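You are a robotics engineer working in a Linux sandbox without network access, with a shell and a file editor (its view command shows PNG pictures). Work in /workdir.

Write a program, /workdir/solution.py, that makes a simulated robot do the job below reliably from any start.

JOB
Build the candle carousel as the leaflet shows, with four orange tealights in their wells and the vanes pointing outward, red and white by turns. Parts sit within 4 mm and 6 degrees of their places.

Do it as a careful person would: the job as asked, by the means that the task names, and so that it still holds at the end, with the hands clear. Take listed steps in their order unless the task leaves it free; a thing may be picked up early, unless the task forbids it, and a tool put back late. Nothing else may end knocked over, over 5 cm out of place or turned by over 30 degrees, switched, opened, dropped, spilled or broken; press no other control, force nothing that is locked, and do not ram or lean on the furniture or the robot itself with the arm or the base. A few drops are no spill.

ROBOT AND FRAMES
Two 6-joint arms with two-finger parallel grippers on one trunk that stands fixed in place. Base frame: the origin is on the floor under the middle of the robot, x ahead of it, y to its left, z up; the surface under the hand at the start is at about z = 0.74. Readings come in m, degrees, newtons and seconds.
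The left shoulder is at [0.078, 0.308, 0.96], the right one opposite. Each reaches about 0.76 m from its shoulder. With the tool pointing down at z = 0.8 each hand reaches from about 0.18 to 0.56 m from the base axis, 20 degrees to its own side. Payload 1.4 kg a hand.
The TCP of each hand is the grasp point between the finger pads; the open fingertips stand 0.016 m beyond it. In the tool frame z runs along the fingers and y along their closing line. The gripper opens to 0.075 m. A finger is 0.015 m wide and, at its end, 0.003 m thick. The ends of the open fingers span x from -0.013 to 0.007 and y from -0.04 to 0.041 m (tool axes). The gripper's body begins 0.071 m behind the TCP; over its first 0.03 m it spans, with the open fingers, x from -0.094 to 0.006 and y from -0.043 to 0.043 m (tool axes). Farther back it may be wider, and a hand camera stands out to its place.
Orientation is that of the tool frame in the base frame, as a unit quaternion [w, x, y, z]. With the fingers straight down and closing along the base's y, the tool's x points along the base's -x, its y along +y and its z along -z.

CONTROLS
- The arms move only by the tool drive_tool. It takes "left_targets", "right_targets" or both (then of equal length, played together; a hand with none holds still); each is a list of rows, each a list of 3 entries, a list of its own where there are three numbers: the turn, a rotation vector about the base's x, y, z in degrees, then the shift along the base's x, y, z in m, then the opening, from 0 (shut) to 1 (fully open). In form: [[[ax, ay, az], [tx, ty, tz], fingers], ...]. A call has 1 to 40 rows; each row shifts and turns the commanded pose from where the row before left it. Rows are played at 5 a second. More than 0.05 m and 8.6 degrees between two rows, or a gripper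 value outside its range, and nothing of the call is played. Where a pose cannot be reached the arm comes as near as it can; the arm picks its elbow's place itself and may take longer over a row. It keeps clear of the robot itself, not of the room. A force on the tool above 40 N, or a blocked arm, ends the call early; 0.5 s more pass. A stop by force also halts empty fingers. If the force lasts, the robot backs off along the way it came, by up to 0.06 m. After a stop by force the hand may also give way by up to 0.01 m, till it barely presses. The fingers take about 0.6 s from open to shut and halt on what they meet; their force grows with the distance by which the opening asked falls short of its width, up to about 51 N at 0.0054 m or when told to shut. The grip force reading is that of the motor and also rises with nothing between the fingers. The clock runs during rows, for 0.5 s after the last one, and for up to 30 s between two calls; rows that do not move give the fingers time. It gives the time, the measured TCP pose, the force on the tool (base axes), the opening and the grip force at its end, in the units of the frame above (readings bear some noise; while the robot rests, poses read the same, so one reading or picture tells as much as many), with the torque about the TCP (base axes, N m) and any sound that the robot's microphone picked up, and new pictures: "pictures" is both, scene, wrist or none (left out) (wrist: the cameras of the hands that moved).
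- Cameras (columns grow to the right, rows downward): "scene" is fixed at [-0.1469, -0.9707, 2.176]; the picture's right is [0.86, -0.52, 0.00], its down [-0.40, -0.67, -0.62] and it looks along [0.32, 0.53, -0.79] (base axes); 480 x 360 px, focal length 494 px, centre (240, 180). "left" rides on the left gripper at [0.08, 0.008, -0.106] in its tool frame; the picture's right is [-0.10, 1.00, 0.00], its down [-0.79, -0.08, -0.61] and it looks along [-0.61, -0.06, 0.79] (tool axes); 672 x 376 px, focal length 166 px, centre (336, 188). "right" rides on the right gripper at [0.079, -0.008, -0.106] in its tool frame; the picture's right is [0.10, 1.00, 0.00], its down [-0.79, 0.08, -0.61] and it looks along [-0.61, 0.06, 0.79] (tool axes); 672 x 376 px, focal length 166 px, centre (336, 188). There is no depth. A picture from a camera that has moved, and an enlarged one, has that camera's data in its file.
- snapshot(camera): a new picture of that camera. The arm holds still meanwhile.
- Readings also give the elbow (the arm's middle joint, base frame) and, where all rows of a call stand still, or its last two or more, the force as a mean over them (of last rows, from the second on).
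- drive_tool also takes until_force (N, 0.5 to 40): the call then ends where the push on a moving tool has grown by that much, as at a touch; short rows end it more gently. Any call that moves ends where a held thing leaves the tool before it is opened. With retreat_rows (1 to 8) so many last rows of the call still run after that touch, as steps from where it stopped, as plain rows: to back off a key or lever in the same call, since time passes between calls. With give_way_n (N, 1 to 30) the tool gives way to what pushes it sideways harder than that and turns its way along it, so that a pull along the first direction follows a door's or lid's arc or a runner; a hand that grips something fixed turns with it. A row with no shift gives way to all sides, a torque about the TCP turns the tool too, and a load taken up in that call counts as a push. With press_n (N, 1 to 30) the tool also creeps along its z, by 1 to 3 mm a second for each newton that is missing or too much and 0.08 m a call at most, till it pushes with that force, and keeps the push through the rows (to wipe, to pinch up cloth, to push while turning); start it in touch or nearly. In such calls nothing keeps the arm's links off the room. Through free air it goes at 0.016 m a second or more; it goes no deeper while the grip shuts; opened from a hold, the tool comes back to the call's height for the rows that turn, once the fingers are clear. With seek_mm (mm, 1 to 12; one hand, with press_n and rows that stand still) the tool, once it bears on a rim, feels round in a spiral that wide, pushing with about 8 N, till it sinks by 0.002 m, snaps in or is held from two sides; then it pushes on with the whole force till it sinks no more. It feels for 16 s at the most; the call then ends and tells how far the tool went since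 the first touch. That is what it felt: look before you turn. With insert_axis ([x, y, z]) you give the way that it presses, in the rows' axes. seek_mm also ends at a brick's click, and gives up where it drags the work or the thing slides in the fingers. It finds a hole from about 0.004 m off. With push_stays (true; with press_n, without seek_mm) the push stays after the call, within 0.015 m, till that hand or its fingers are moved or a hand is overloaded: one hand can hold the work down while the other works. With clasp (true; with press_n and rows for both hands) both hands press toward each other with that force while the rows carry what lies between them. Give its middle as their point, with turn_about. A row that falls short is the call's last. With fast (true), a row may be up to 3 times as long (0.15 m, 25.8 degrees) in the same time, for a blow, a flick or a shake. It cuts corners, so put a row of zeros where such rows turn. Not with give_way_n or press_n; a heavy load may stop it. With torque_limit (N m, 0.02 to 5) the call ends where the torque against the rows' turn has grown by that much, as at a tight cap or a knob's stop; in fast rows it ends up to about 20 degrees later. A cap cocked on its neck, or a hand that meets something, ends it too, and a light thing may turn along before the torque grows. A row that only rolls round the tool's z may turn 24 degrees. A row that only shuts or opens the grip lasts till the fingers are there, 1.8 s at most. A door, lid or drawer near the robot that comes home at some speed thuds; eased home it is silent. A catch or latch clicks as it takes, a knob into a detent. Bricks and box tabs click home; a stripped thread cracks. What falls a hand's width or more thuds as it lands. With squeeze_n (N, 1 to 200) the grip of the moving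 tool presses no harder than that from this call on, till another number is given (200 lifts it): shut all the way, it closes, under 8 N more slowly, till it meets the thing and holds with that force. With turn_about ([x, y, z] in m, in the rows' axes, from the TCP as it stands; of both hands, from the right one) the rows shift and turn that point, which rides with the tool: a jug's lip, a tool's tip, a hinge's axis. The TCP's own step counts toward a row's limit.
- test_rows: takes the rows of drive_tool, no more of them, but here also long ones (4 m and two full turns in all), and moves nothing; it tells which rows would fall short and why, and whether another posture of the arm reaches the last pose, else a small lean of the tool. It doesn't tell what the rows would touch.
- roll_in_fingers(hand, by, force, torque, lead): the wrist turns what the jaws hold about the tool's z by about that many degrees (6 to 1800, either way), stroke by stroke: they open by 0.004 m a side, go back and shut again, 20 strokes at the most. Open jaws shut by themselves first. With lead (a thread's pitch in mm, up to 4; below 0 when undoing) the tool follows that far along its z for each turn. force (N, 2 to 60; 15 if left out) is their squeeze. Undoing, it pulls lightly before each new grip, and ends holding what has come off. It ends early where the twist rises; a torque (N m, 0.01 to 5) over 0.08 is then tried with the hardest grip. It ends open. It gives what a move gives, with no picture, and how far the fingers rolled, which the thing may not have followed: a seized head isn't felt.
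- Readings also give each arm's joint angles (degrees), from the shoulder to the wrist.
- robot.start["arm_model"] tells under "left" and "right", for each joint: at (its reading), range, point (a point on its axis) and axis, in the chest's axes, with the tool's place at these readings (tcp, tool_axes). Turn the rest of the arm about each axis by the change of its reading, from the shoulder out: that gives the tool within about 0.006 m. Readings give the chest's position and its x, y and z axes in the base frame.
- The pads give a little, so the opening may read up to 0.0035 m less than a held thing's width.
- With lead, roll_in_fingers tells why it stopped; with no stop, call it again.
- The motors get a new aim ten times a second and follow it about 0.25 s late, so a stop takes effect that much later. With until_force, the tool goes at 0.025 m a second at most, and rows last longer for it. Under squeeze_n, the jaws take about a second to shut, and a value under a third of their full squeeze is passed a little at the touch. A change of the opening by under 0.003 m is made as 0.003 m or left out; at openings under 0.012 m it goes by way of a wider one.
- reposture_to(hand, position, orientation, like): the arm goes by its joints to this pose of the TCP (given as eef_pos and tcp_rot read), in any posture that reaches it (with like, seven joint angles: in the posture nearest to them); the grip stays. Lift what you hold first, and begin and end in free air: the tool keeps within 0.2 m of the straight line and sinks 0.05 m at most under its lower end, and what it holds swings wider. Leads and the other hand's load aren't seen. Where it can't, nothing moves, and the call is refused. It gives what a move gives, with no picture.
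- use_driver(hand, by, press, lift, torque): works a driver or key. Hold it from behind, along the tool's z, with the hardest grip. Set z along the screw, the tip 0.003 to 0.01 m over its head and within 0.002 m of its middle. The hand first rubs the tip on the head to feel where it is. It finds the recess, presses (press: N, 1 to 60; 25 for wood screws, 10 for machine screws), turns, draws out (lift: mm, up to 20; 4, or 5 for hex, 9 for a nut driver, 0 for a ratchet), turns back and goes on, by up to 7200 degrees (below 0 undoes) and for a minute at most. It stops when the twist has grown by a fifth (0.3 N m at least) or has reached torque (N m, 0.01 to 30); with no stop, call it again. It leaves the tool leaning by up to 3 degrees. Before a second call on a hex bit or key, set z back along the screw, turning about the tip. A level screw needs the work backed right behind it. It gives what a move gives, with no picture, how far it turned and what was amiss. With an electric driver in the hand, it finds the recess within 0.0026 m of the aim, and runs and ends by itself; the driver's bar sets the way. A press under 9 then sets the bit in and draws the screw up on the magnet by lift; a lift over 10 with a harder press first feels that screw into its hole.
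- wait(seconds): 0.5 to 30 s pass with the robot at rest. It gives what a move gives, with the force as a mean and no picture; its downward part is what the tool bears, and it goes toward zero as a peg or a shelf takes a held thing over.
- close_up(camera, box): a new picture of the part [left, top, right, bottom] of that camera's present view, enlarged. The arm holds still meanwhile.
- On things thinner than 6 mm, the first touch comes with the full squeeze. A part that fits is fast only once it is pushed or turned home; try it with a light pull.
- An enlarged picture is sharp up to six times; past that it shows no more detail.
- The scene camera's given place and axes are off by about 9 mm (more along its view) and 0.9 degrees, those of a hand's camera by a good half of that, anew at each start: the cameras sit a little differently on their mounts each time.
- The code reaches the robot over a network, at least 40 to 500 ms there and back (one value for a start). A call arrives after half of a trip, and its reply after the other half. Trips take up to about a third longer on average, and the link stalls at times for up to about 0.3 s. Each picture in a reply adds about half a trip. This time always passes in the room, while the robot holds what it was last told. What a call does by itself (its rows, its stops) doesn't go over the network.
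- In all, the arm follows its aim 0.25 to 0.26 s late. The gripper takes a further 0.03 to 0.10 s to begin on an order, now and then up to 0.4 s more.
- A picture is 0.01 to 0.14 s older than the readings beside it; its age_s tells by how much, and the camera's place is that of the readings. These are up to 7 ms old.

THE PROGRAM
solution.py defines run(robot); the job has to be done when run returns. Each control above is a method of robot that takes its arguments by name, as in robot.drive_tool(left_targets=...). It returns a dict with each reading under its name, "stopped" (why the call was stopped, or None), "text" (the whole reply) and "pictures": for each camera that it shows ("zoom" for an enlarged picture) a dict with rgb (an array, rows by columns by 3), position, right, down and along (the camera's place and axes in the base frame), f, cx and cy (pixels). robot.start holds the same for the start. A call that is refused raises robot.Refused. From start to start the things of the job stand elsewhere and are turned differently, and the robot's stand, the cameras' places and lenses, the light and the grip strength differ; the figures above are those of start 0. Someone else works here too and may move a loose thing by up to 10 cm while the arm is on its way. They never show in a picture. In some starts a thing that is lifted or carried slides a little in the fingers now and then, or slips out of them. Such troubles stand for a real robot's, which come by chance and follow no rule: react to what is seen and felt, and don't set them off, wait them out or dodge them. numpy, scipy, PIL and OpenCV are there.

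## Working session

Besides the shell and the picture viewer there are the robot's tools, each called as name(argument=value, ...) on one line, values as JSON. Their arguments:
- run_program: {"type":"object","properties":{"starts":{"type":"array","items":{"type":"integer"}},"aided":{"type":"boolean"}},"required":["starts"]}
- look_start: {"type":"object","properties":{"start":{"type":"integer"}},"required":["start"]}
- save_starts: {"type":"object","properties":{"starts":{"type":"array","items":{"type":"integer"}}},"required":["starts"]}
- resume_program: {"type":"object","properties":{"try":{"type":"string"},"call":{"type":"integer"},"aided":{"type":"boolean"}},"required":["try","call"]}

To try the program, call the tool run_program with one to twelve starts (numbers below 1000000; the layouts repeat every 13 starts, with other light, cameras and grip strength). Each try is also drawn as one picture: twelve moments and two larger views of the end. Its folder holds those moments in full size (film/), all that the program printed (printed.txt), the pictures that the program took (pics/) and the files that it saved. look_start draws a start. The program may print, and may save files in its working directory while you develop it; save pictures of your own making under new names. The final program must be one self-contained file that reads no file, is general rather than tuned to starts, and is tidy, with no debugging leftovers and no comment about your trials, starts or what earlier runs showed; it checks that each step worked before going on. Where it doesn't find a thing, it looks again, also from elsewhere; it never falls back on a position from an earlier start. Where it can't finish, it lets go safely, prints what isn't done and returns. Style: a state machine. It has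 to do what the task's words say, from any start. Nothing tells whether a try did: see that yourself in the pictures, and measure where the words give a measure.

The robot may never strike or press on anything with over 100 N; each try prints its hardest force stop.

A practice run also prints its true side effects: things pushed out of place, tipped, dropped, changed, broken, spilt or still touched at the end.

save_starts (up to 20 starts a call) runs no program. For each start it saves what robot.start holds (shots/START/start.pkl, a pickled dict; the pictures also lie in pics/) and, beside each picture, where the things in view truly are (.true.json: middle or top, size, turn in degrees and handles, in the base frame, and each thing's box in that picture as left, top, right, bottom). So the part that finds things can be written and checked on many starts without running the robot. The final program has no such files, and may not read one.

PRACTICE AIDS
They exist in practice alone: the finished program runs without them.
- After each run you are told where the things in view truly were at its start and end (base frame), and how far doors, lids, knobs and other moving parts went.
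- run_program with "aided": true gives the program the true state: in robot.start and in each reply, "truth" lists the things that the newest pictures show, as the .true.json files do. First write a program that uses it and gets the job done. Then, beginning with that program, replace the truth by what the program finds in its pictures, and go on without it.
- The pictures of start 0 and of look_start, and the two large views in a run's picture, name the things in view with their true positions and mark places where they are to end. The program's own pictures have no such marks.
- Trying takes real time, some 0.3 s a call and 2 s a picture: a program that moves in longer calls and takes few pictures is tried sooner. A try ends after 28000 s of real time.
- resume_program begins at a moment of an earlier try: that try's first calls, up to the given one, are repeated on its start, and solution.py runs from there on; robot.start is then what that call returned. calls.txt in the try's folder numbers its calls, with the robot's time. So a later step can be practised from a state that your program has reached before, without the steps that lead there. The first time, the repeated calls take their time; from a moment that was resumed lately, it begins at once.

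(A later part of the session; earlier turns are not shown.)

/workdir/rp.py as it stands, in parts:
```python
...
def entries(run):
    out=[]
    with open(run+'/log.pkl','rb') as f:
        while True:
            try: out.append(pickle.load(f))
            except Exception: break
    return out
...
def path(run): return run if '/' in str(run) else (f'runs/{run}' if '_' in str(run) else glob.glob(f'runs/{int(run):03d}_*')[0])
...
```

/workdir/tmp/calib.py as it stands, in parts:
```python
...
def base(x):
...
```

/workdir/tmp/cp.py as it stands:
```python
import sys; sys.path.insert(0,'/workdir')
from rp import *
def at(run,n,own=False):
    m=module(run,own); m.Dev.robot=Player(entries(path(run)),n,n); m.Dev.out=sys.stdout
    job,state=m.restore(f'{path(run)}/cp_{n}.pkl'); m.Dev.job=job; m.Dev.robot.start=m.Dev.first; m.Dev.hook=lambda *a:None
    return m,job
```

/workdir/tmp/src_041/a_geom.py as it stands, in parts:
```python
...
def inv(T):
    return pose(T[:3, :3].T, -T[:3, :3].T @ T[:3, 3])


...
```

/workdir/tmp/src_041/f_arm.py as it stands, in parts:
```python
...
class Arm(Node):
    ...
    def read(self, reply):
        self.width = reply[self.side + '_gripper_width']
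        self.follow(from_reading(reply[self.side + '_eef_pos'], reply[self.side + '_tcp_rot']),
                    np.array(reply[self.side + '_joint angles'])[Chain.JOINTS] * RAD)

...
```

run_program(starts=[5005,5006,5007,5008,5009,5010,5011,5012,5013,5014,5015,5016], aided=false)

```text
start 5005: the program ran to its end; ended at 1576 s after 835 calls; force stops 0; side effects: none; picture: runs/042_start5005/film.png
truly, at the start (base frame, m): carousel base middle [0.471, -0.081, 0.753], turned -163.0 degrees; spindle middle [0.581, 0.295, 0.826], turned -88.0 degrees; wooden tree middle [0.393, 0.147, 0.787], turned 177.0 degrees; vane hub middle [0.504, 0.146, 0.764], turned 6.0 degrees; finial middle [0.583, 0.225, 0.786], turned -88.0 degrees; orange tealight middle [0.347, 0.252, 0.753], turned 85.0 degrees; orange tealight middle [0.413, 0.207, 0.756], turned 8.0 degrees; orange tealight middle [0.472, 0.322, 0.756], turned -46.0 degrees; orange tealight middle [0.535, 0.232, 0.756], turned -134.0 degrees; red vane middle [0.364, -0.262, 0.756], turned 18.0 degrees; white vane middle [0.467, -0.268, 0.765], turned -92.0 degrees; red vane middle [0.464, -0.38, 0.765], turned -92.0 degrees; white vane middle [0.309, -0.376, 0.751], turned 139.0 degrees; red vane middle [0.556, -0.3, 0.752], turned 175.0 degrees; white vane middle [0.544, -0.383, 0.765], turned -92.0 degrees; vane board middle [0.461, -0.326, 0.752], turned -92.0 degrees
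truly, at the end (base frame, m): carousel base middle [0.471, -0.081, 0.753], turned -163.0 degrees; spindle middle [0.471, -0.08, 0.821], turned -120.0 degrees; wooden tree middle [0.471, -0.08, 0.804], turned 142.0 degrees; vane hub middle [0.471, -0.079, 0.894], turned -49.0 degrees; finial middle [0.47, -0.079, 0.924], turned -126.0 degrees; orange tealight middle [0.438, -0.144, 0.767], turned 119.0 degrees; orange tealight middle [0.503, -0.018, 0.767], turned -18.0 degrees; orange tealight middle [0.408, -0.047, 0.767], turned -94.0 degrees; orange tealight middle [0.533, -0.113, 0.767], turned -168.0 degrees; red vane middle [0.49, -0.021, 0.909], turned 71.0 degrees; white vane middle [0.43, -0.032, 0.907], turned 131.0 degrees; red vane middle [0.51, -0.125, 0.913], turned -49.0 degrees; white vane middle [0.45, -0.137, 0.911], turned -109.0 degrees; red vane middle [0.41, -0.09, 0.908], turned -169.0 degrees; white vane middle [0.53, -0.067, 0.912], turned 11.0 degrees; vane board middle [0.462, -0.326, 0.752], turned -92.0 degrees
The carousel is built.

start 5006: the program ran to its end; ended at 1324 s after 876 calls; force stops 0; side effects: none; picture: runs/042_start5006/film.png
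truly, at the start (base frame, m): carousel base middle [0.466, -0.062, 0.753], turned -63.0 degrees; spindle middle [0.555, 0.294, 0.826], turned -89.0 degrees; wooden tree middle [0.344, 0.145, 0.787], turned 173.0 degrees; vane hub middle [0.463, 0.114, 0.764], turned 57.0 degrees; finial middle [0.554, 0.225, 0.786], turned -89.0 degrees; orange tealight middle [0.313, 0.308, 0.752], turned 77.0 degrees; orange tealight middle [0.421, 0.266, 0.756], turned -72.0 degrees; orange tealight middle [0.486, 0.297, 0.756], turned 112.0 degrees; orange tealight middle [0.495, 0.202, 0.756], turned 75.0 degrees; red vane middle [0.312, -0.291, 0.751], turned 170.0 degrees; white vane middle [0.458, -0.282, 0.765], turned -89.0 degrees; red vane middle [0.46, -0.394, 0.765], turned -89.0 degrees; white vane middle [0.365, -0.436, 0.752], turned -117.0 degrees; red vane middle [0.542, -0.293, 0.756], turned 32.0 degrees; white vane middle [0.548, -0.402, 0.756], turned -37.0 degrees; vane board middle [0.455, -0.34, 0.752], turned -89.0 degrees
truly, at the end (base frame, m): carousel base middle [0.466, -0.062, 0.753], turned -63.0 degrees; spindle middle [0.466, -0.061, 0.821], turned -140.0 degrees; wooden tree middle [0.466, -0.061, 0.804], turned 100.0 degrees; vane hub middle [0.465, -0.06, 0.894], turned 20.0 degrees; finial middle [0.465, -0.06, 0.924], turned -126.0 degrees; orange tealight middle [0.488, 0.006, 0.767], turned -44.0 degrees; orange tealight middle [0.534, -0.084, 0.767], turned -110.0 degrees; orange tealight middle [0.444, -0.129, 0.767], turned 59.0 degrees; orange tealight middle [0.399, -0.04, 0.767], turned 28.0 degrees; red vane middle [0.475, 0.0, 0.909], turned 80.0 degrees; white vane middle [0.418, -0.021, 0.909], turned 141.0 degrees; red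 vane middle [0.408, -0.081, 0.91], turned -159.0 degrees; white vane middle [0.455, -0.121, 0.911], turned -100.0 degrees; red vane middle [0.512, -0.099, 0.911], turned -40.0 degrees; white vane middle [0.523, -0.038, 0.91], turned 20.0 degrees; vane board middle [0.455, -0.34, 0.752], turned -89.0 degrees
The carousel is built.

start 5007: the program ran to its end; ended at 1794 s after 967 calls; force stops 0; side effects: none; picture: runs/042_start5007/film.png
truly, at the start (base frame, m): carousel base middle [0.464, 0.003, 0.753], turned 104.0 degrees; spindle middle [0.554, 0.387, 0.826], turned -89.0 degrees; wooden tree middle [0.38, 0.208, 0.787], turned -10.0 degrees; vane hub middle [0.606, 0.223, 0.761], turned -103.0 degrees; finial middle [0.554, 0.317, 0.786], turned -89.0 degrees; orange tealight middle [0.341, 0.359, 0.756], turned 18.0 degrees; orange tealight middle [0.335, 0.285, 0.756], turned -49.0 degrees; orange tealight middle [0.478, 0.383, 0.756], turned 145.0 degrees; orange tealight middle [0.426, 0.322, 0.756], turned -86.0 degrees; red vane middle [0.34, -0.179, 0.755], turned 135.0 degrees; white vane middle [0.446, -0.18, 0.765], turned -89.0 degrees; red vane middle [0.454, -0.328, 0.753], turned -114.0 degrees; white vane middle [0.356, -0.27, 0.76], turned -14.0 degrees; red vane middle [0.602, -0.169, 0.747], turned -98.0 degrees; white vane middle [0.528, -0.291, 0.765], turned -89.0 degrees; spindle board middle [0.46, 0.308, 0.755], turned -89.0 degrees
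truly, at the end (base frame, m): carousel base middle [0.464, 0.003, 0.753], turned 104.0 degrees; spindle middle [0.464, 0.004, 0.821], turned -165.0 degrees; wooden tree middle [0.464, 0.004, 0.804], turned -37.0 degrees; vane hub middle [0.464, 0.005, 0.894], turned -76.0 degrees; finial middle [0.464, 0.005, 0.924], turned -127.0 degrees; orange tealight middle [0.426, -0.056, 0.767], turned -38.0 degrees; orange tealight middle [0.523, -0.033, 0.767], turned -130.0 degrees; orange tealight middle [0.403, 0.041, 0.767], turned 100.0 degrees; orange tealight middle [0.499, 0.064, 0.767], turned -111.0 degrees; red vane middle [0.523, -0.012, 0.911], turned -16.0 degrees; white vane middle [0.479, -0.055, 0.911], turned -76.0 degrees; red vane middle [0.449, 0.064, 0.909], turned 104.0 degrees; white vane middle [0.405, 0.022, 0.909], turned 164.0 degrees; red vane middle [0.42, -0.038, 0.91], turned -136.0 degrees; white vane middle [0.508, 0.048, 0.91], turned 44.0 degrees; vane board middle [0.444, -0.238, 0.752], turned -89.0 degrees
The carousel is built.

start 5008: the program ran to its end; ended at 1664 s after 965 calls; force stops 0; side effects: none; picture: runs/042_start5008/film.png
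truly, at the start (base frame, m): carousel base middle [0.541, 0.082, 0.753], turned -92.0 degrees; spindle middle [0.606, 0.465, 0.826], turned -94.0 degrees; wooden tree middle [0.51, 0.298, 0.787], turned 170.0 degrees; vane hub middle [0.391, 0.317, 0.764], turned 51.0 degrees; finial middle [0.601, 0.396, 0.786], turned -94.0 degrees; orange tealight middle [0.436, 0.522, 0.753], turned -52.0 degrees; orange tealight middle [0.366, 0.454, 0.753], turned -93.0 degrees; orange tealight middle [0.497, 0.47, 0.756], turned -12.0 degrees; orange tealight middle [0.548, 0.405, 0.756], turned 50.0 degrees; red vane middle [0.378, -0.052, 0.756], turned -22.0 degrees; white vane middle [0.506, -0.086, 0.756], turned -8.0 degrees; red vane middle [0.509, -0.193, 0.765], turned -89.0 degrees; white vane middle [0.429, -0.195, 0.765], turned -89.0 degrees; red vane middle [0.587, -0.08, 0.765], turned -89.0 degrees; white vane middle [0.589, -0.192, 0.765], turned -89.0 degrees; spindle board middle [0.507, 0.394, 0.755], turned -94.0 degrees
truly, at the end (base frame, m): carousel base middle [0.541, 0.082, 0.753], turned -92.0 degrees; spindle middle [0.541, 0.082, 0.821], turned -114.0 degrees; wooden tree middle [0.541, 0.082, 0.804], turned 158.0 degrees; vane hub middle [0.542, 0.082, 0.894], turned 137.0 degrees; finial middle [0.543, 0.082, 0.924], turned -132.0 degrees; orange tealight middle [0.588, 0.029, 0.767], turned -130.0 degrees; orange tealight middle [0.493, 0.133, 0.767], turned -160.0 degrees; orange tealight middle [0.592, 0.13, 0.767], turned -48.0 degrees; orange tealight middle [0.488, 0.034, 0.767], turned 1.0 degrees; red vane middle [0.556, 0.142, 0.91], turned 77.0 degrees; white vane middle [0.498, 0.124, 0.912], turned 137.0 degrees; red vane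 middle [0.588, 0.041, 0.908], turned -43.0 degrees; white vane middle [0.601, 0.101, 0.908], turned 17.0 degrees; red vane middle [0.484, 0.064, 0.912], turned -163.0 degrees; white vane middle [0.53, 0.022, 0.91], turned -103.0 degrees; spindle board middle [0.507, 0.394, 0.755], turned -94.0 degrees
The carousel is built.

start 5009: the program ran to its end; ended at 1974 s after 1051 calls; force stops 0; side effects: none; picture: runs/042_start5009/film.png
truly, at the start (base frame, m): carousel base middle [0.475, 0.121, 0.753], turned 96.0 degrees; spindle middle [0.555, 0.482, 0.826], turned -90.0 degrees; wooden tree middle [0.335, 0.206, 0.758], turned -11.0 degrees; vane hub middle [0.606, 0.328, 0.761], turned -158.0 degrees; finial middle [0.554, 0.413, 0.786], turned -90.0 degrees; orange tealight middle [0.37, 0.508, 0.756], turned 99.0 degrees; orange tealight middle [0.322, 0.426, 0.754], turned -23.0 degrees; orange tealight middle [0.487, 0.482, 0.756], turned -13.0 degrees; orange tealight middle [0.41, 0.401, 0.756], turned -120.0 degrees; red vane middle [0.365, 0.002, 0.753], turned -8.0 degrees; white vane middle [0.464, -0.087, 0.765], turned -90.0 degrees; red vane middle [0.464, -0.199, 0.765], turned -90.0 degrees; white vane middle [0.38, -0.237, 0.752], turned -85.0 degrees; red vane middle [0.612, -0.084, 0.749], turned -109.0 degrees; white vane middle [0.544, -0.199, 0.765], turned -90.0 degrees; spindle board middle [0.46, 0.405, 0.755], turned -90.0 degrees
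truly, at the end (base frame, m): carousel base middle [0.475, 0.121, 0.753], turned 96.0 degrees; spindle middle [0.475, 0.122, 0.821], turned -131.0 degrees; wooden tree middle [0.475, 0.121, 0.804], turned 34.0 degrees; vane hub middle [0.475, 0.122, 0.894], turned -137.0 degrees; finial middle [0.475, 0.123, 0.924], turned -138.0 degrees; orange tealight middle [0.518, 0.176, 0.767], turned 53.0 degrees; orange tealight middle [0.529, 0.077, 0.767], turned -167.0 degrees; orange tealight middle [0.419, 0.166, 0.767], turned -66.0 degrees; orange tealight middle [0.43, 0.066, 0.767], turned -169.0 degrees; red vane middle [0.489, 0.063, 0.911], turned -77.0 degrees; white vane middle [0.43, 0.081, 0.911], turned -137.0 degrees; red vane middle [0.52, 0.164, 0.909], turned 43.0 degrees; white vane middle [0.534, 0.104, 0.91], turned -17.0 degrees; red vane middle [0.417, 0.141, 0.91], turned 163.0 degrees; white vane middle [0.462, 0.183, 0.909], turned 103.0 degrees; spindle board middle [0.46, 0.405, 0.755], turned -90.0 degrees
The carousel is built.

start 5010: the program ran to its end; ended at 1523 s after 1005 calls; force stops 0; side effects: none; picture: runs/042_start5010/film.png
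truly, at the start (base frame, m): carousel base middle [0.479, 0.01, 0.753], turned -95.0 degrees; spindle middle [0.57, 0.41, 0.826], turned -81.0 degrees; wooden tree middle [0.601, 0.19, 0.778], turned 134.0 degrees; vane hub middle [0.498, 0.203, 0.763], turned 48.0 degrees; finial middle [0.579, 0.341, 0.786], turned -81.0 degrees; orange tealight middle [0.381, 0.403, 0.756], turned -117.0 degrees; orange tealight middle [0.346, 0.31, 0.753], turned -29.0 degrees; orange tealight middle [0.453, 0.377, 0.756], turned -45.0 degrees; orange tealight middle [0.471, 0.305, 0.756], turned 94.0 degrees; red vane middle [0.319, -0.152, 0.756], turned 174.0 degrees; white vane middle [0.464, -0.187, 0.765], turned -90.0 degrees; red vane middle [0.464, -0.299, 0.765], turned -90.0 degrees; white vane middle [0.323, -0.312, 0.752], turned -147.0 degrees; red vane middle [0.544, -0.187, 0.765], turned -90.0 degrees; white vane middle [0.544, -0.299, 0.765], turned -90.0 degrees; vane board middle [0.46, -0.245, 0.752], turned -90.0 degrees
truly, at the end (base frame, m): carousel base middle [0.479, 0.01, 0.753], turned -95.0 degrees; spindle middle [0.48, 0.01, 0.821], turned -131.0 degrees; wooden tree middle [0.479, 0.01, 0.804], turned 103.0 degrees; vane hub middle [0.48, 0.009, 0.894], turned 122.0 degrees; finial middle [0.481, 0.008, 0.924], turned -123.0 degrees; orange tealight middle [0.525, -0.044, 0.767], turned -164.0 degrees; orange tealight middle [0.533, 0.057, 0.767], turned 18.0 degrees; orange tealight middle [0.425, -0.035, 0.767], turned -101.0 degrees; orange tealight middle [0.433, 0.064, 0.767], turned 55.0 degrees; red vane middle [0.452, -0.045, 0.91], turned -118.0 degrees; white vane middle [0.513, -0.043, 0.909], turned -58.0 degrees; red vane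 middle [0.448, 0.061, 0.911], turned 122.0 degrees; white vane middle [0.419, 0.007, 0.911], turned -178.0 degrees; red vane middle [0.542, 0.011, 0.909], turned 2.0 degrees; white vane middle [0.51, 0.063, 0.91], turned 62.0 degrees; spindle board middle [0.488, 0.318, 0.755], turned -81.0 degrees
The carousel is built.

start 5011: the program ran to its end; ended at 1440 s after 881 calls; force stops 0; side effects: none; picture: runs/042_start5011/film.png
truly, at the start (base frame, m): carousel base middle [0.369, 0.014, 0.753], turned 104.0 degrees; spindle middle [0.509, 0.385, 0.826], turned -92.0 degrees; wooden tree middle [0.468, 0.224, 0.787], turned 156.0 degrees; vane hub middle [0.308, 0.225, 0.764], turned -26.0 degrees; finial middle [0.505, 0.316, 0.786], turned -92.0 degrees; orange tealight middle [0.401, 0.427, 0.755], turned -55.0 degrees; orange tealight middle [0.358, 0.342, 0.756], turned 86.0 degrees; orange tealight middle [0.468, 0.415, 0.756], turned 8.0 degrees; orange tealight middle [0.444, 0.342, 0.756], turned 122.0 degrees; red vane middle [0.322, -0.123, 0.753], turned -158.0 degrees; white vane middle [0.414, -0.187, 0.765], turned -90.0 degrees; red vane middle [0.414, -0.299, 0.765], turned -90.0 degrees; white vane middle [0.288, -0.313, 0.752], turned -164.0 degrees; red vane middle [0.539, -0.176, 0.757], turned 121.0 degrees; white vane middle [0.494, -0.299, 0.765], turned -90.0 degrees; vane board middle [0.41, -0.245, 0.752], turned -90.0 degrees
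truly, at the end (base frame, m): carousel base middle [0.369, 0.014, 0.753], turned 104.0 degrees; spindle middle [0.368, 0.014, 0.821], turned -156.0 degrees; wooden tree middle [0.368, 0.014, 0.804], turned 55.0 degrees; vane hub middle [0.368, 0.015, 0.894], turned -75.0 degrees; finial middle [0.368, 0.015, 0.924], turned -144.0 degrees; orange tealight middle [0.332, -0.047, 0.767], turned -178.0 degrees; orange tealight middle [0.428, -0.023, 0.767], turned 45.0 degrees; orange tealight middle [0.308, 0.051, 0.767], turned -112.0 degrees; orange tealight middle [0.404, 0.074, 0.767], turned 67.0 degrees; red vane middle [0.309, 0.031, 0.91], turned 165.0 degrees; white vane middle [0.325, -0.029, 0.91], turned -135.0 degrees; red vane middle [0.411, 0.058, 0.91], turned 45.0 degrees; white vane middle [0.352, 0.074, 0.91], turned 105.0 degrees; red vane middle [0.384, -0.044, 0.91], turned -75.0 degrees; white vane middle [0.427, -0.001, 0.91], turned -15.0 degrees; spindle board middle [0.411, 0.311, 0.755], turned -92.0 degrees
The carousel is built.

start 5012: the program ran to its end; ended at 1793 s after 952 calls; force stops 0; side effects: none; picture: runs/042_start5012/film.png
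truly, at the start (base frame, m): carousel base middle [0.539, 0.006, 0.753], turned -89.0 degrees; spindle middle [0.617, 0.376, 0.826], turned -94.0 degrees; wooden tree middle [0.597, 0.23, 0.787], turned -94.0 degrees; vane hub middle [0.398, 0.179, 0.76], turned 21.0 degrees; finial middle [0.612, 0.307, 0.786], turned -94.0 degrees; orange tealight middle [0.383, 0.382, 0.754], turned 97.0 degrees; orange tealight middle [0.41, 0.31, 0.756], turned -166.0 degrees; orange tealight middle [0.47, 0.375, 0.756], turned -179.0 degrees; orange tealight middle [0.562, 0.311, 0.756], turned 80.0 degrees; red vane middle [0.355, -0.194, 0.747], turned -121.0 degrees; white vane middle [0.514, -0.187, 0.765], turned -90.0 degrees; red vane middle [0.514, -0.299, 0.765], turned -90.0 degrees; white vane middle [0.434, -0.299, 0.765], turned -90.0 degrees; red vane middle [0.641, -0.141, 0.752], turned 69.0 degrees; white vane middle [0.594, -0.299, 0.765], turned -90.0 degrees; spindle board middle [0.517, 0.305, 0.755], turned -94.0 degrees
truly, at the end (base frame, m): carousel base middle [0.539, 0.006, 0.753], turned -89.0 degrees; spindle middle [0.538, 0.006, 0.821], turned -163.0 degrees; wooden tree middle [0.538, 0.006, 0.804], turned -118.0 degrees; vane hub middle [0.538, 0.007, 0.894], turned 147.0 degrees; finial middle [0.538, 0.008, 0.924], turned -120.0 degrees; orange tealight middle [0.588, 0.056, 0.767], turned -34.0 degrees; orange tealight middle [0.489, -0.045, 0.767], turned 156.0 degrees; orange tealight middle [0.487, 0.056, 0.767], turned 146.0 degrees; orange tealight middle [0.589, -0.043, 0.767], turned 51.0 degrees; red vane middle [0.486, 0.041, 0.909], turned 147.0 degrees; white vane middle [0.589, -0.026, 0.911], turned -33.0 degrees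; red vane middle [0.592, 0.035, 0.91], turned 27.0 degrees; white vane middle [0.541, 0.069, 0.909], turned 87.0 degrees; red vane middle [0.534, -0.054, 0.911], turned -93.0 degrees; white vane middle [0.483, -0.02, 0.91], turned -153.0 degrees; vane board middle [0.51, -0.245, 0.752], turned -90.0 degrees
The carousel is built.

start 5013: the program ran to its end; ended at 1742 s after 954 calls; force stops 0; side effects: none; picture: runs/042_start5013/film.png
truly, at the start (base frame, m): carousel base middle [0.454, 0.103, 0.753], turned -68.0 degrees; spindle middle [0.555, 0.432, 0.826], turned -90.0 degrees; wooden tree middle [0.641, 0.27, 0.773], turned -177.0 degrees; vane hub middle [0.456, 0.289, 0.764], turned -90.0 degrees; finial middle [0.554, 0.363, 0.786], turned -90.0 degrees; orange tealight middle [0.322, 0.447, 0.754], turned -44.0 degrees; orange tealight middle [0.378, 0.298, 0.756], turned 74.0 degrees; orange tealight middle [0.447, 0.437, 0.756], turned -136.0 degrees; orange tealight middle [0.485, 0.358, 0.756], turned 24.0 degrees; red vane middle [0.341, -0.098, 0.752], turned -77.0 degrees; white vane middle [0.457, -0.122, 0.765], turned -87.0 degrees; red vane middle [0.462, -0.234, 0.765], turned -87.0 degrees; white vane middle [0.382, -0.238, 0.765], turned -87.0 degrees; red vane middle [0.625, -0.119, 0.749], turned -83.0 degrees; white vane middle [0.542, -0.23, 0.765], turned -87.0 degrees; spindle board middle [0.46, 0.355, 0.755], turned -90.0 degrees
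truly, at the end (base frame, m): carousel base middle [0.454, 0.103, 0.753], turned -68.0 degrees; spindle middle [0.455, 0.104, 0.821], turned -115.0 degrees; wooden tree middle [0.455, 0.103, 0.804], turned 140.0 degrees; vane hub middle [0.455, 0.104, 0.894], turned 18.0 degrees; finial middle [0.456, 0.105, 0.924], turned -123.0 degrees; orange tealight middle [0.519, 0.075, 0.767], turned 160.0 degrees; orange tealight middle [0.426, 0.039, 0.767], turned 31.0 degrees; orange tealight middle [0.482, 0.168, 0.767], turned 179.0 degrees; orange tealight middle [0.389, 0.132, 0.767], turned -5.0 degrees; red vane middle [0.468, 0.164, 0.909], turned 78.0 degrees; white vane middle [0.514, 0.123, 0.909], turned 18.0 degrees; red vane middle [0.397, 0.086, 0.911], turned -162.0 degrees; white vane middle [0.41, 0.146, 0.91], turned 138.0 degrees; red vane middle [0.501, 0.063, 0.91], turned -42.0 degrees; white vane middle [0.443, 0.044, 0.911], turned -102.0 degrees; spindle board middle [0.46, 0.355, 0.755], turned -90.0 degrees
The carousel is built.

start 5014: the program ran to its end; ended at 1313 s after 786 calls; force stops 0; side effects: none; picture: runs/042_start5014/film.png
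truly, at the start (base frame, m): carousel base middle [0.394, -0.038, 0.753], turned 89.0 degrees; spindle middle [0.568, 0.34, 0.826], turned -101.0 degrees; wooden tree middle [0.562, 0.136, 0.778], turned 48.0 degrees; vane hub middle [0.469, 0.142, 0.76], turned -3.0 degrees; finial middle [0.553, 0.272, 0.786], turned -101.0 degrees; orange tealight middle [0.4, 0.374, 0.756], turned -1.0 degrees; orange tealight middle [0.341, 0.294, 0.756], turned -107.0 degrees; orange tealight middle [0.475, 0.378, 0.756], turned 77.0 degrees; orange tealight middle [0.461, 0.29, 0.756], turned 119.0 degrees; red vane middle [0.355, -0.183, 0.753], turned 134.0 degrees; white vane middle [0.468, -0.222, 0.765], turned -95.0 degrees; red vane middle [0.457, -0.333, 0.765], turned -95.0 degrees; white vane middle [0.313, -0.325, 0.752], turned 108.0 degrees; red vane middle [0.571, -0.164, 0.752], turned 118.0 degrees; white vane middle [0.537, -0.341, 0.765], turned -95.0 degrees; vane board middle [0.458, -0.279, 0.752], turned -95.0 degrees
truly, at the end (base frame, m): carousel base middle [0.394, -0.038, 0.753], turned 89.0 degrees; spindle middle [0.395, -0.037, 0.821], turned -161.0 degrees; wooden tree middle [0.395, -0.038, 0.804], turned 10.0 degrees; vane hub middle [0.396, -0.037, 0.894], turned 149.0 degrees; finial middle [0.396, -0.036, 0.924], turned -155.0 degrees; orange tealight middle [0.343, -0.087, 0.767], turned -106.0 degrees; orange tealight middle [0.444, -0.088, 0.767], turned 153.0 degrees; orange tealight middle [0.344, 0.013, 0.767], turned 12.0 degrees; orange tealight middle [0.445, 0.012, 0.767], turned 80.0 degrees; red vane middle [0.343, -0.004, 0.91], turned 149.0 degrees; white vane middle [0.342, -0.066, 0.91], turned -151.0 degrees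; red vane middle [0.449, -0.007, 0.909], turned 29.0 degrees; white vane middle [0.448, -0.068, 0.91], turned -31.0 degrees; red vane middle [0.394, -0.098, 0.911], turned -91.0 degrees; white vane middle [0.397, 0.025, 0.909], turned 89.0 degrees; spindle board middle [0.46, 0.282, 0.755], turned -101.0 degrees
The carousel is built.

start 5015: the program ran to its end; ended at 2202 s after 1016 calls; force stops 0; side effects: none; picture: runs/042_start5015/film.png
truly, at the start (base frame, m): carousel base middle [0.433, 0.073, 0.753], turned 34.0 degrees; spindle middle [0.537, 0.411, 0.826], turned -88.0 degrees; wooden tree middle [0.232, 0.202, 0.758], turned 55.0 degrees; vane hub middle [0.399, 0.255, 0.764], turned 15.0 degrees; finial middle [0.538, 0.342, 0.786], turned -88.0 degrees; orange tealight middle [0.299, 0.37, 0.753], turned -5.0 degrees; orange tealight middle [0.364, 0.349, 0.756], turned 139.0 degrees; orange tealight middle [0.431, 0.42, 0.756], turned 114.0 degrees; orange tealight middle [0.475, 0.349, 0.756], turned -163.0 degrees; red vane middle [0.254, -0.128, 0.746], turned -148.0 degrees; white vane middle [0.411, -0.168, 0.765], turned -92.0 degrees; red vane middle [0.407, -0.28, 0.765], turned -92.0 degrees; white vane middle [0.295, -0.33, 0.75], turned -15.0 degrees; red vane middle [0.545, -0.119, 0.747], turned 102.0 degrees; white vane middle [0.487, -0.283, 0.765], turned -92.0 degrees; vane board middle [0.405, -0.225, 0.752], turned -92.0 degrees
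truly, at the end (base frame, m): carousel base middle [0.433, 0.073, 0.753], turned 34.0 degrees; spindle middle [0.433, 0.073, 0.821], turned -119.0 degrees; wooden tree middle [0.433, 0.073, 0.804], turned -81.0 degrees; vane hub middle [0.434, 0.073, 0.894], turned 54.0 degrees; finial middle [0.435, 0.073, 0.924], turned -117.0 degrees; orange tealight middle [0.502, 0.061, 0.767], turned -151.0 degrees; orange tealight middle [0.419, 0.004, 0.767], turned 91.0 degrees; orange tealight middle [0.445, 0.143, 0.767], turned 69.0 degrees; orange tealight middle [0.363, 0.087, 0.767], turned 149.0 degrees; red vane middle [0.496, 0.067, 0.909], turned -6.0 degrees; white vane middle [0.471, 0.123, 0.909], turned 54.0 degrees; red vane middle [0.399, 0.023, 0.911], turned -126.0 degrees; white vane middle [0.46, 0.017, 0.909], turned -66.0 degrees; red vane middle [0.41, 0.129, 0.911], turned 114.0 degrees; white vane middle [0.374, 0.079, 0.911], turned 174.0 degrees; vane board middle [0.405, -0.225, 0.752], turned -92.0 degrees
The carousel is built.

start 5016: the program ran to its end; ended at 1696 s after 950 calls; force stops 0; side effects: none; picture: runs/042_start5016/film.png
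truly, at the start (base frame, m): carousel base middle [0.511, 0.042, 0.753], turned -4.0 degrees; spindle middle [0.639, 0.372, 0.826], turned -87.0 degrees; wooden tree middle [0.645, 0.219, 0.787], turned -67.0 degrees; vane hub middle [0.531, 0.189, 0.764], turned -127.0 degrees; finial middle [0.641, 0.302, 0.786], turned -87.0 degrees; orange tealight middle [0.436, 0.378, 0.756], turned -26.0 degrees; orange tealight middle [0.443, 0.24, 0.756], turned -32.0 degrees; orange tealight middle [0.568, 0.393, 0.756], turned 149.0 degrees; orange tealight middle [0.547, 0.298, 0.756], turned 133.0 degrees; red vane middle [0.391, -0.118, 0.752], turned 77.0 degrees; white vane middle [0.514, -0.187, 0.765], turned -90.0 degrees; red vane middle [0.514, -0.299, 0.765], turned -90.0 degrees; white vane middle [0.413, -0.259, 0.762], turned -67.0 degrees; red vane middle [0.656, -0.173, 0.752], turned -32.0 degrees; white vane middle [0.594, -0.299, 0.765], turned -90.0 degrees; vane board middle [0.51, -0.245, 0.752], turned -90.0 degrees
truly, at the end (base frame, m): carousel base middle [0.511, 0.042, 0.753], turned -4.0 degrees; spindle middle [0.512, 0.043, 0.821], turned -117.0 degrees; wooden tree middle [0.511, 0.042, 0.804], turned -85.0 degrees; vane hub middle [0.512, 0.043, 0.894], turned -147.0 degrees; finial middle [0.513, 0.044, 0.924], turned -120.0 degrees; orange tealight middle [0.557, -0.011, 0.767], turned -76.0 degrees; orange tealight middle [0.564, 0.088, 0.767], turned -53.0 degrees; orange tealight middle [0.465, 0.096, 0.767], turned 108.0 degrees; orange tealight middle [0.457, -0.003, 0.767], turned 94.0 degrees; red vane middle [0.509, 0.105, 0.909], turned 93.0 degrees; white vane middle [0.516, -0.018, 0.911], turned -87.0 degrees;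 red vane middle [0.567, 0.016, 0.909], turned -27.0 degrees; white vane middle [0.564, 0.077, 0.909], turned 33.0 degrees; red vane middle [0.461, 0.01, 0.911], turned -147.0 degrees; white vane middle [0.458, 0.071, 0.911], turned 153.0 degrees; vane board middle [0.509, -0.245, 0.752], turned -90.0 degrees
The carousel is built.
```

```bash
cd /workdir && ls runs/042_start5005 | head; cat > tmp/fin.py <<'EOF'
import numpy as np
# base(x,y,yaw) spindle tree hub finial | tealights | vanes (colour,x,y,z,yaw), mm
D={
5005:((471,-81,-163),[(471,-80,821),(471,-80,804),(471,-79,894),(470,-79,924)],[(438,-144),(503,-18),(408,-47),(533,-113)],[(490,-21,909,71),(430,-32,907,131),(510,-125,913,-49),(450,-137,911,-109),(410,-90,908,-169),(530,-67,912,11)]),
5006:((466,-62,-63),[(466,-61,821),(466,-61,804),(465,-60,894),(465,-60,924)],[(488,6),(534,-84),(444,-129),(399,-40)],[(475,0,909,80),(418,-21,909,141),(408,-81,910,-159),(455,-121,911,-100),(512,-99,911,-40),(523,-38,910,20)]),
5007:((464,3,104),[(464,4,821),(464,4,804),(464,5,894),(464,5,924)],[(426,-56),(523,-33),(403,41),(499,64)],[(523,-12,911,-16),(479,-55,911,-76),(449,64,909,104),(405,22,909,164),(420,-38,910,-136),(508,48,910,44)]),
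5008:((541,82,-92),[(541,82,821),(541,82,804),(542,82,894),(543,82,924)],[(588,29),(493,133),(592,130),(488,34)],[(556,142,910,77),(498,124,912,137),(588,41,908,-43),(601,101,908,17),(484,64,912,-163),(530,22,910,-103)]),
5009:((475,121,96),[(475,122,821),(475,121,804),(475,122,894),(475,123,924)],[(518,176),(529,77),(419,166),(430,66)],[(489,63,911,-77),(430,81,911,-137),(520,164,909,43),(534,104,910,-17),(417,141,910,163),(462,183,909,103)]),
5010:((479,10,-95),[(480,10,821),(479,10,804),(480,9,894),(481,8,924)],[(525,-44),(533,57),(425,-35),(433,64)],[(452,-45,910,-118),(513,-43,909,-58),(448,61,911,122),(419,7,911,-178),(542,11,909,2),(510,63,910,62)]),
5011:((369,14,104),[(368,14,821),(368,14,804),(368,15,894),(368,15,924)],[(332,-47),(428,-23),(308,51),(404,74)],[(309,31,910,165),(325,-29,910,-135),(411,58,910,45),(352,74,910,105),(384,-44,910,-75),(427,-1,910,-15)]),
5012:((539,6,-89),[(538,6,821),(538,6,804),(538,7,894),(538,8,924)],[(588,56),(489,-45),(487,56),(589,-43)],[(486,41,909,147),(589,-26,911,-33),(592,35,910,27),(541,69,909,87),(534,-54,911,-93),(483,-20,910,-153)]),
5013:((454,103,-68),[(455,104,821),(455,103,804),(455,104,894),(456,105,924)],[(519,75),(426,39),(482,168),(389,132)],[(468,164,909,78),(514,123,909,18),(397,86,911,-162),(410,146,910,138),(501,63,910,-42),(443,44,911,-102)]),
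5014:((394,-38,89),[(395,-37,821),(395,-38,804),(396,-37,894),(396,-36,924)],[(343,-87),(444,-88),(344,13),(445,12)],[(343,-4,910,149),(342,-66,910,-151),(449,-7,909,29),(448,-68,910,-31),(394,-98,911,-91),(397,25,909,89)]),
5015:((433,73,34),[(433,73,821),(433,73,804),(434,73,894),(435,73,924)],[(502,61),(419,4),(445,143),(363,87)],[(496,67,909,-6),(471,123,909,54),(399,23,911,-126),(460,17,909,-66),(410,129,911,114),(374,79,911,174)]),
5016:((511,42,-4),[(512,43,821),(511,42,804),(512,43,894),(513,44,924)],[(557,-11),(564,88),(465,96),(457,-3)],[(509,105,909,93),(516,-18,911,-87),(567,16,909,-27),(564,77,909,33),(461,10,911,-147),(458,71,911,153)])}
for s,(b,ax,tl,va) in D.items():
    c=np.array(b[:2],float); h=lambda a:np.array([np.cos(np.radians(a)),np.sin(np.radians(a))])
    wells=[c+71.08*h(b[2]+45+90*k) for k in range(4)]
    t=[min((np.linalg.norm(np.array(p)-w),k) for k,w in enumerate(wells)) for p in tl]
    a=max(np.linalg.norm(np.array(p)-(*c,z)) for p,z in zip(ax,(821,804,894,924)))
    v=max(np.linalg.norm(np.array(p[:3])-(*(c+61.6*h(p[3])),910)) for p in va)
    slots=[(p[3]-va[0][3])/60 for p in va]
    alt=all(round(k)%2==i%2 for i,k in enumerate(slots)) and len({round(k)%6 for k in slots})==6
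    A=np.array([[1,*(np.array(p[:2])-c)] for p in va]); g=np.linalg.lstsq(A,[p[2] for p in va],rcond=None)[0]
    print(s,'tealights %.1f'%max(x for x,_ in t),len({k for _,k in t}),'wells; axis parts %.1f; vanes %.1f mm; spacing off %.0f deg; alternating'%(a,v,60*max(abs(k-round(k)) for k in slots)),alt,'rotor tilt %.1f'%np.degrees(np.hypot(*g[1:])))
EOF
./py tmp/fin.py; cat runs/042_start50*/printed.txt; cmp solution.py runs/042_start5005/solution.py && echo same
```

```text
calls.txt
film
film.png
pics
printed.txt
solution.py
5005 tealights 1.6 4 wells; axis parts 2.2; vanes 4.1 mm; spacing off 0 deg; alternating True rotor tilt 2.9
5006 tealights 0.6 4 wells; axis parts 2.2; vanes 3.1 mm; spacing off 1 deg; alternating True rotor tilt 1.1
5007 tealights 2.4 4 wells; axis parts 2.0; vanes 2.3 mm; spacing off 0 deg; alternating True rotor tilt 1.1
5008 tealights 1.8 4 wells; axis parts 2.0; vanes 3.0 mm; spacing off 0 deg; alternating True rotor tilt 2.2
5009 tealights 1.7 4 wells; axis parts 2.0; vanes 2.4 mm; spacing off 0 deg; alternating True rotor tilt 1.1
5010 tealights 1.4 4 wells; axis parts 2.8; vanes 2.5 mm; spacing off 0 deg; alternating True rotor tilt 1.1
5011 tealights 2.0 4 wells; axis parts 1.4; vanes 1.8 mm; spacing off 0 deg; alternating True rotor tilt 0.0
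5012 tealights 1.2 4 wells; axis parts 2.2; vanes 2.5 mm; spacing off 0 deg; alternating True rotor tilt 1.1
5013 tealights 1.4 4 wells; axis parts 2.8; vanes 2.8 mm; spacing off 0 deg; alternating True rotor tilt 1.1
5014 tealights 1.3 4 wells; axis parts 2.8; vanes 2.9 mm; spacing off 0 deg; alternating True rotor tilt 0.8
5015 tealights 1.7 4 wells; axis parts 2.0; vanes 2.5 mm; spacing off 0 deg; alternating True rotor tilt 1.2
5016 tealights 1.7 4 wells; axis parts 2.8; vanes 2.5 mm; spacing off 0 deg; alternating True rotor tilt 1.2
The carousel is built.
The carousel is built.
The carousel is built.
The carousel is built.
The carousel is built.
The carousel is built.
The carousel is built.
The carousel is built.
The carousel is built.
The carousel is built.
The carousel is built.
The carousel is built.
same
```

View /workdir/runs/042_start5005/film.png

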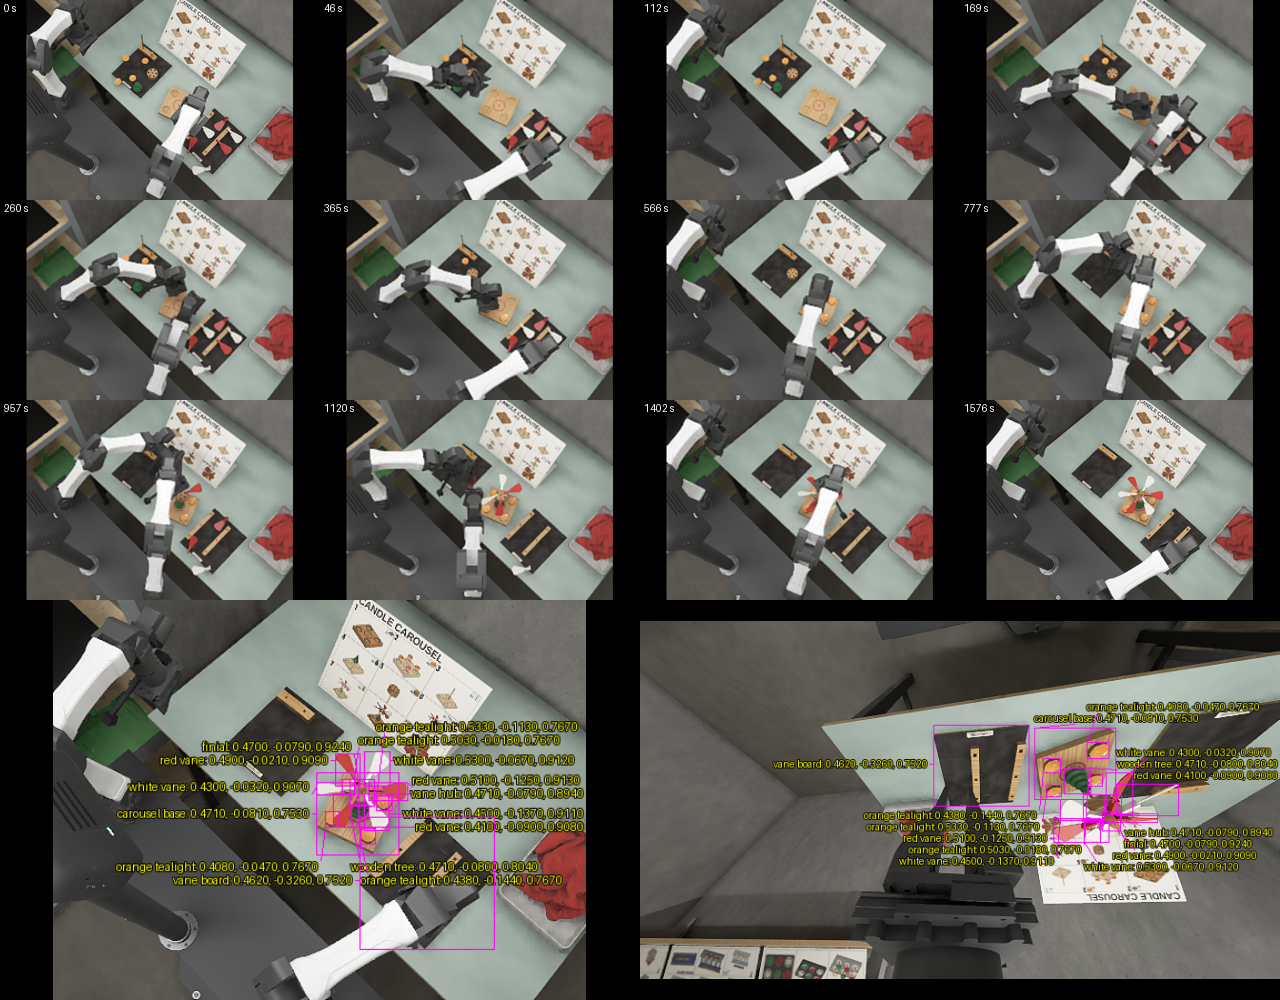

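```bash
cd /workdir && cat > tmp/tl.py <<'EOF'
exec(open('tmp/cp.py').read())
import re
runs=[os.path.basename(d) for a in sys.argv[1:] for d in sorted(glob.glob(f'runs/{a}*')) if os.path.exists(d+'/log.pkl')]
def rotor(r):
    T=r.get('truth') or []
    v=np.array([t['centre'] for t in T if t['name'].endswith(' vane') and t['centre'][2]>0.89])
    b=[t['centre'] for t in T if t['name']=='carousel base']; h=[t for t in T if t['name']=='vane hub']
    if len(v)<5 or not b or not h: return None
    c=np.array(b[0][:2]); A=np.c_[np.ones(len(v)),v[:,:2]-c]; g=np.linalg.lstsq(A,v[:,2],rcond=None)[0]
    d=v[:,:2]-np.array(h[0]['centre'][:2]); d/=np.linalg.norm(d,axis=1)[:,None]
    dev=np.linalg.norm(v-np.c_[c+0.0616*d,np.full(len(v),0.910)],axis=1).max()
    return np.round(-np.degrees(g[1:]),1), round(dev*1e3,1), h[0].get('tilt')
for run in runs:
    E=entries(path(run)); txt=open(path(run)+'/notes.txt').read()
    f=re.findall(r'^(\d+) state FIT finial',txt,re.M); c=re.findall(r'^(\d+) state CHECK finial',txt,re.M); fin=re.findall(r'^(\d+) state FINISH',txt,re.M)
    if not c: continue
    by={e[0]:e[3] for e in E}
    def near(n,step):
        for k in range(40):
            x=n+step*k
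            if x in by and (o:=rotor(by[x])): return o
    s=''
    if fin and os.path.exists(f'{path(run)}/cp_{fin[0]}.pkl'):
        m,job=at(run,int(fin[0])); z=(m.inv(job.scene.base.T)@job.hub.T)[:3,2]; z=job.scene.base.T[:3,:3]@z
        s=np.round(np.degrees(z[:2]),1)
    print(run,'before',near(int(f[-1]),-1),'after',near(int(c[-1])+1,1),'end',near(max(by),-1),'believed',s,flush=True)
EOF
timeout 560 ./py tmp/tl.py 036 039 040 041 2>&1 | sed 's/array//g;s/np.float64//g' | cut -c1-200
```

```text
Traceback (most recent call last):
  File "/workdir/tmp/tl.py", line 24, in <module>
    m,job=at(run,int(fin[0])); z=(m.inv(job.scene.base.T)@job.hub.T)[:3,2]; z=job.scene.base.T[:3,:3]@z
          ~~^^^^^^^^^^^^^^^^^
  File "<string>", line 4, in at
AttributeError: module 'sol' has no attribute 'Dev'
```

```bash
cd /workdir && sed -i 's/at(run,int(fin\[0\]))/at(run,int(fin[0]),True)/' tmp/tl.py && timeout 560 ./py tmp/tl.py 036 039 040 041 2>&1 | sed 's/array//g;s/np.float64//g' | cut -c1-200
```

```text
036_start2014 before (([0., 0.]), (0.6), 0) after (([-0.5, -1. ]), (2.6), 1) end (([-0.5, -1. ]), (2.6), 1) believed [-0.4 -0.5]
036_start2016 before (([ 1. , -0.4]), (1.8), 1) after (([0.8, 0.7]), (2.3), 1) end (([0.8, 0.7]), (2.3), 1) believed [0.8 0.8]
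036_start2018 before (([ 1. , -0.3]), (1.9), 1) after (([ 0.4, -0.5]), (2.4), 1) end (([ 0.4, -0.5]), (2.4), 1) believed [0.6 0.3]
036_start2019 before (([-0.3,  1. ]), (2.4), 1) after (([-1.3,  1.3]), (3.0), 2) end (([-1.3,  1.3]), (3.0), 2) believed [-1.3  0.8]
036_start2021 before (([ 1.6, -1.4]), (3.2), 3) after (([ 0.8, -0.7]), (2.4), 1) end (([ 0.8, -0.7]), (2.4), 1) believed [ 0.3 -0.4]
036_start2022 before (([ 1.3, -1. ]), (3.3), 2) after (([ 0.7, -0.8]), (2.8), 1) end (([ 0.7, -0.8]), (2.8), 1) believed [-0.2 -0.6]
036_start2024 before (([1. , 0.7]), (3.1), 1) after (([0.5, 1. ]), (2.9), 1) end (([0.5, 1. ]), (2.9), 1) believed [0.4 1.6]
036_start2025 before (([0.7, 0.8]), (2.7), 1) after (([0.7, 0.8]), (2.2), 1) end (([0.7, 0.8]), (2.2), 1) believed [0.5 1. ]
036_start2031 before (([-0.9, -1. ]), (2.4), 2) after (([ 0.8, -0.3]), (2.1), 1) end (([ 0.8, -0.3]), (2.1), 1) believed [ 0.6 -0.5]
036_start2035 before (([ 1.7, -2.1]), (4.0), 3) after (([ 0.6, -0.9]), (2.1), 1) end (([ 0.6, -0.9]), (2.1), 1) believed [ 0.1 -0.8]
036_start2044 before (([1.1, 1.5]), (3.1), 1) after (([ 1.5, -0.2]), (2.5), 1) end (([ 1.5, -0.2]), (2.5), 1) believed [ 1.  -0.5]
036_start2048 before (([-1.3,  1.3]), (3.0), 2) after (([ 1. , -0.3]), (1.8), 1) end (([ 1. , -0.3]), (1.8), 1) believed [ 0.5 -0. ]
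039_start4004 before (([0.6, 0.2]), (2.1), 1) after (([ 1. , -0.3]), (2.0), 1) end (([ 1. , -0.3]), (2.0), 1) believed [0.8 0.1]
039_start4007 before (([ 2.1, -0.3]), (3.1), 2) after (([ 1.1, -0.2]), (2.2), 1) end (([ 1.1, -0.2]), (2.2), 1) believed [ 1.1 -0.7]
039_start4008 before (([2.2, 0.2]), (3.2), 2) after (([1.1, 0.1]), (2.4), 1) end (([1.1, 0.1]), (2.4), 1) believed [ 0.8 -0.3]
039_start4011 before (([-0.3,  1.2]), (2.7), 1) after (([-0.8,  0.8]), (2.5), 1) end (([-0.8,  0.8]), (2.5), 1) believed [-0.6  0.6]
039_start4012 before (([ 1.4, -1.1]), (2.6), 2) after (([ 1. , -0.3]), (2.8), 1) end (([ 1. , -0.3]), (2.8), 1) believed [ 0.9 -0.3]
039_start4015 before (([1.4, 0.8]), (2.9), 2) after (([-0., -0.]), (1.5), 0) end (([-0., -0.]), (1.5), 0) believed [-0.5  0.2]
039_start4020 before (([ 1.3, -1.4]), (3.0), 2) after (([ 0.3, -0.8]), (2.4), 1) end (([ 0.3, -0.8]), (2.4), 1) believed [ 0.6 -0.5]
039_start4021 before (([0.4, 1.2]), (1.5), 1) after (([-0.2,  1.1]), (2.7), 1) end (([-0.2,  1.1]), (2.7), 1) believed [-0.3  1. ]
039_start4024 before (([-0.9,  1.6]), (3.8), 2) after (([0. , 1.1]), (2.6), 1) end (([0. , 1.1]), (2.6), 1) believed [-0.6  1.3]
039_start4033 before (([ 0.7, -0.8]), (2.7), 1) after (([ 0.9, -0.6]), (2.4), 1) end (([ 0.9, -0.6]), (2.4), 1) believed [ 0.  -0.6]
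039_start4037 before (([ 1. , -0.4]), (2.3), 1) after (([ 1.3, -0.3]), (2.7), 2) end (([ 1.3, -0.3]), (2.7), 2) believed [1.1 0.1]
039_start4050 before (([0.9, 0.6]), (2.2), 1) after (([0.9, 0.6]), (2.2), 1) end (([0.9, 0.6]), (2.2), 1) believed [0.5 0. ]
040_start4005 before (([1.1, 1.5]), (3.9), 2) after (([1. , 0.5]), (2.9), 1) end (([1. , 0.5]), (2.9), 1) believed [0.7 0.8]
040_start4006 before (([1. , 0.5]), (1.9), 1) after (([-1.5,  0.6]), (2.5), 2) end (([-1.5,  0.6]), (2.5), 2) believed [-2.  1.]
040_start4009 before (([ 1.1, -0.2]), (3.0), 1) after (([ 1.1, -0.2]), (2.3), 1) end (([ 1.1, -0.2]), (2.3), 1) believed [0.6 0.1]
040_start4010 before (([ 0.1, -1.1]), (2.0), 1) after (([-0., -0.]), (1.3), 0) end (([-0., -0.]), (1.3), 0) believed [ 0.  -0.1]
040_start4013 before (([1.4, 1.2]), (3.3), 1) after (([-0.3,  1.8]), (2.9), 2) end (([-0.3,  1.8]), (2.9), 2) believed [-0.6  2.1]
040_start4014 before (([2.6, 0.6]), (3.9), 3) after (([0.9, 0.6]), (2.3), 1) end (([0.9, 0.6]), (2.3), 1) believed [0.8 0.8]
040_start4034 before (([0.3, 1. ]), (1.6), 2) after (([0.3, 1. ]), (2.7), 1) end (([0.3, 1. ]), (2.7), 1) believed [-0.   0.8]
040_start4046 before (([2.5, 1.3]), (3.9), 3) after (([0.7, 0.8]), (1.7), 1) end (([0.7, 0.8]), (1.7), 1) believed [0.8 0.8]
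040_start4047 before (([-0.5,  2.1]), (3.8), 2) after (([-2.1,  0.6]), (3.8), 2) end (([-2.1,  0.6]), (3.8), 2) believed [-2.2  1.4]
040_start4059 before (([1.2, 0.5]), (2.0), 1) after (([1.2, 0.4]), (2.2), 1) end (([1.2, 0.4]), (2.2), 1) believed [0.8 0.3]
040_start4063 before (([-1.8,  3.5]), (5.9), 4) after (([-1.5,  2.4]), (4.7), 3) end (([-1.5,  2.4]), (4.7), 3) believed [-1.3  2.5]
040_start4072 before (([1.8, 0.6]), (3.2), 2) after (([ 1.1, -0.2]), (2.3), 1) end (([ 1.1, -0.2]), (2.3), 1) believed [ 0.7 -0.3]
041_start4060 before (([0.4, 1.8]), (3.2), 2) after (([0.3, 1.2]), (2.4), 1) end (([0.3, 1.2]), (2.4), 1) believed [0.1 1.5]
041_start4076 before (([0.2, 1.2]), (2.4), 1) after (([-0.4,  1. ]), (2.4), 1) end (([-0.4,  1. ]), (2.4), 1) believed [-0.3  0.9]
041_start4085 before (([0.1, 0.6]), (1.6), 1) after (([0.7, 0.8]), (1.9), 1) end (([0.7, 0.8]), (1.9), 1) believed [0.3 1.2]
041_start4086 before (([-1.6, -1. ]), (2.5), 2) after (([-0.6,  0.3]), (2.0), 1) end (([-0.6,  0.3]), (2.0), 1) believed [-0.9  0.4]
041_start4099 before (([0.4, 1. ]), (1.9), 1) after (([0.4, 1. ]), (2.2), 1) end (([0.4, 1. ]), (2.2), 1) believed [-0.1  1.2]
```

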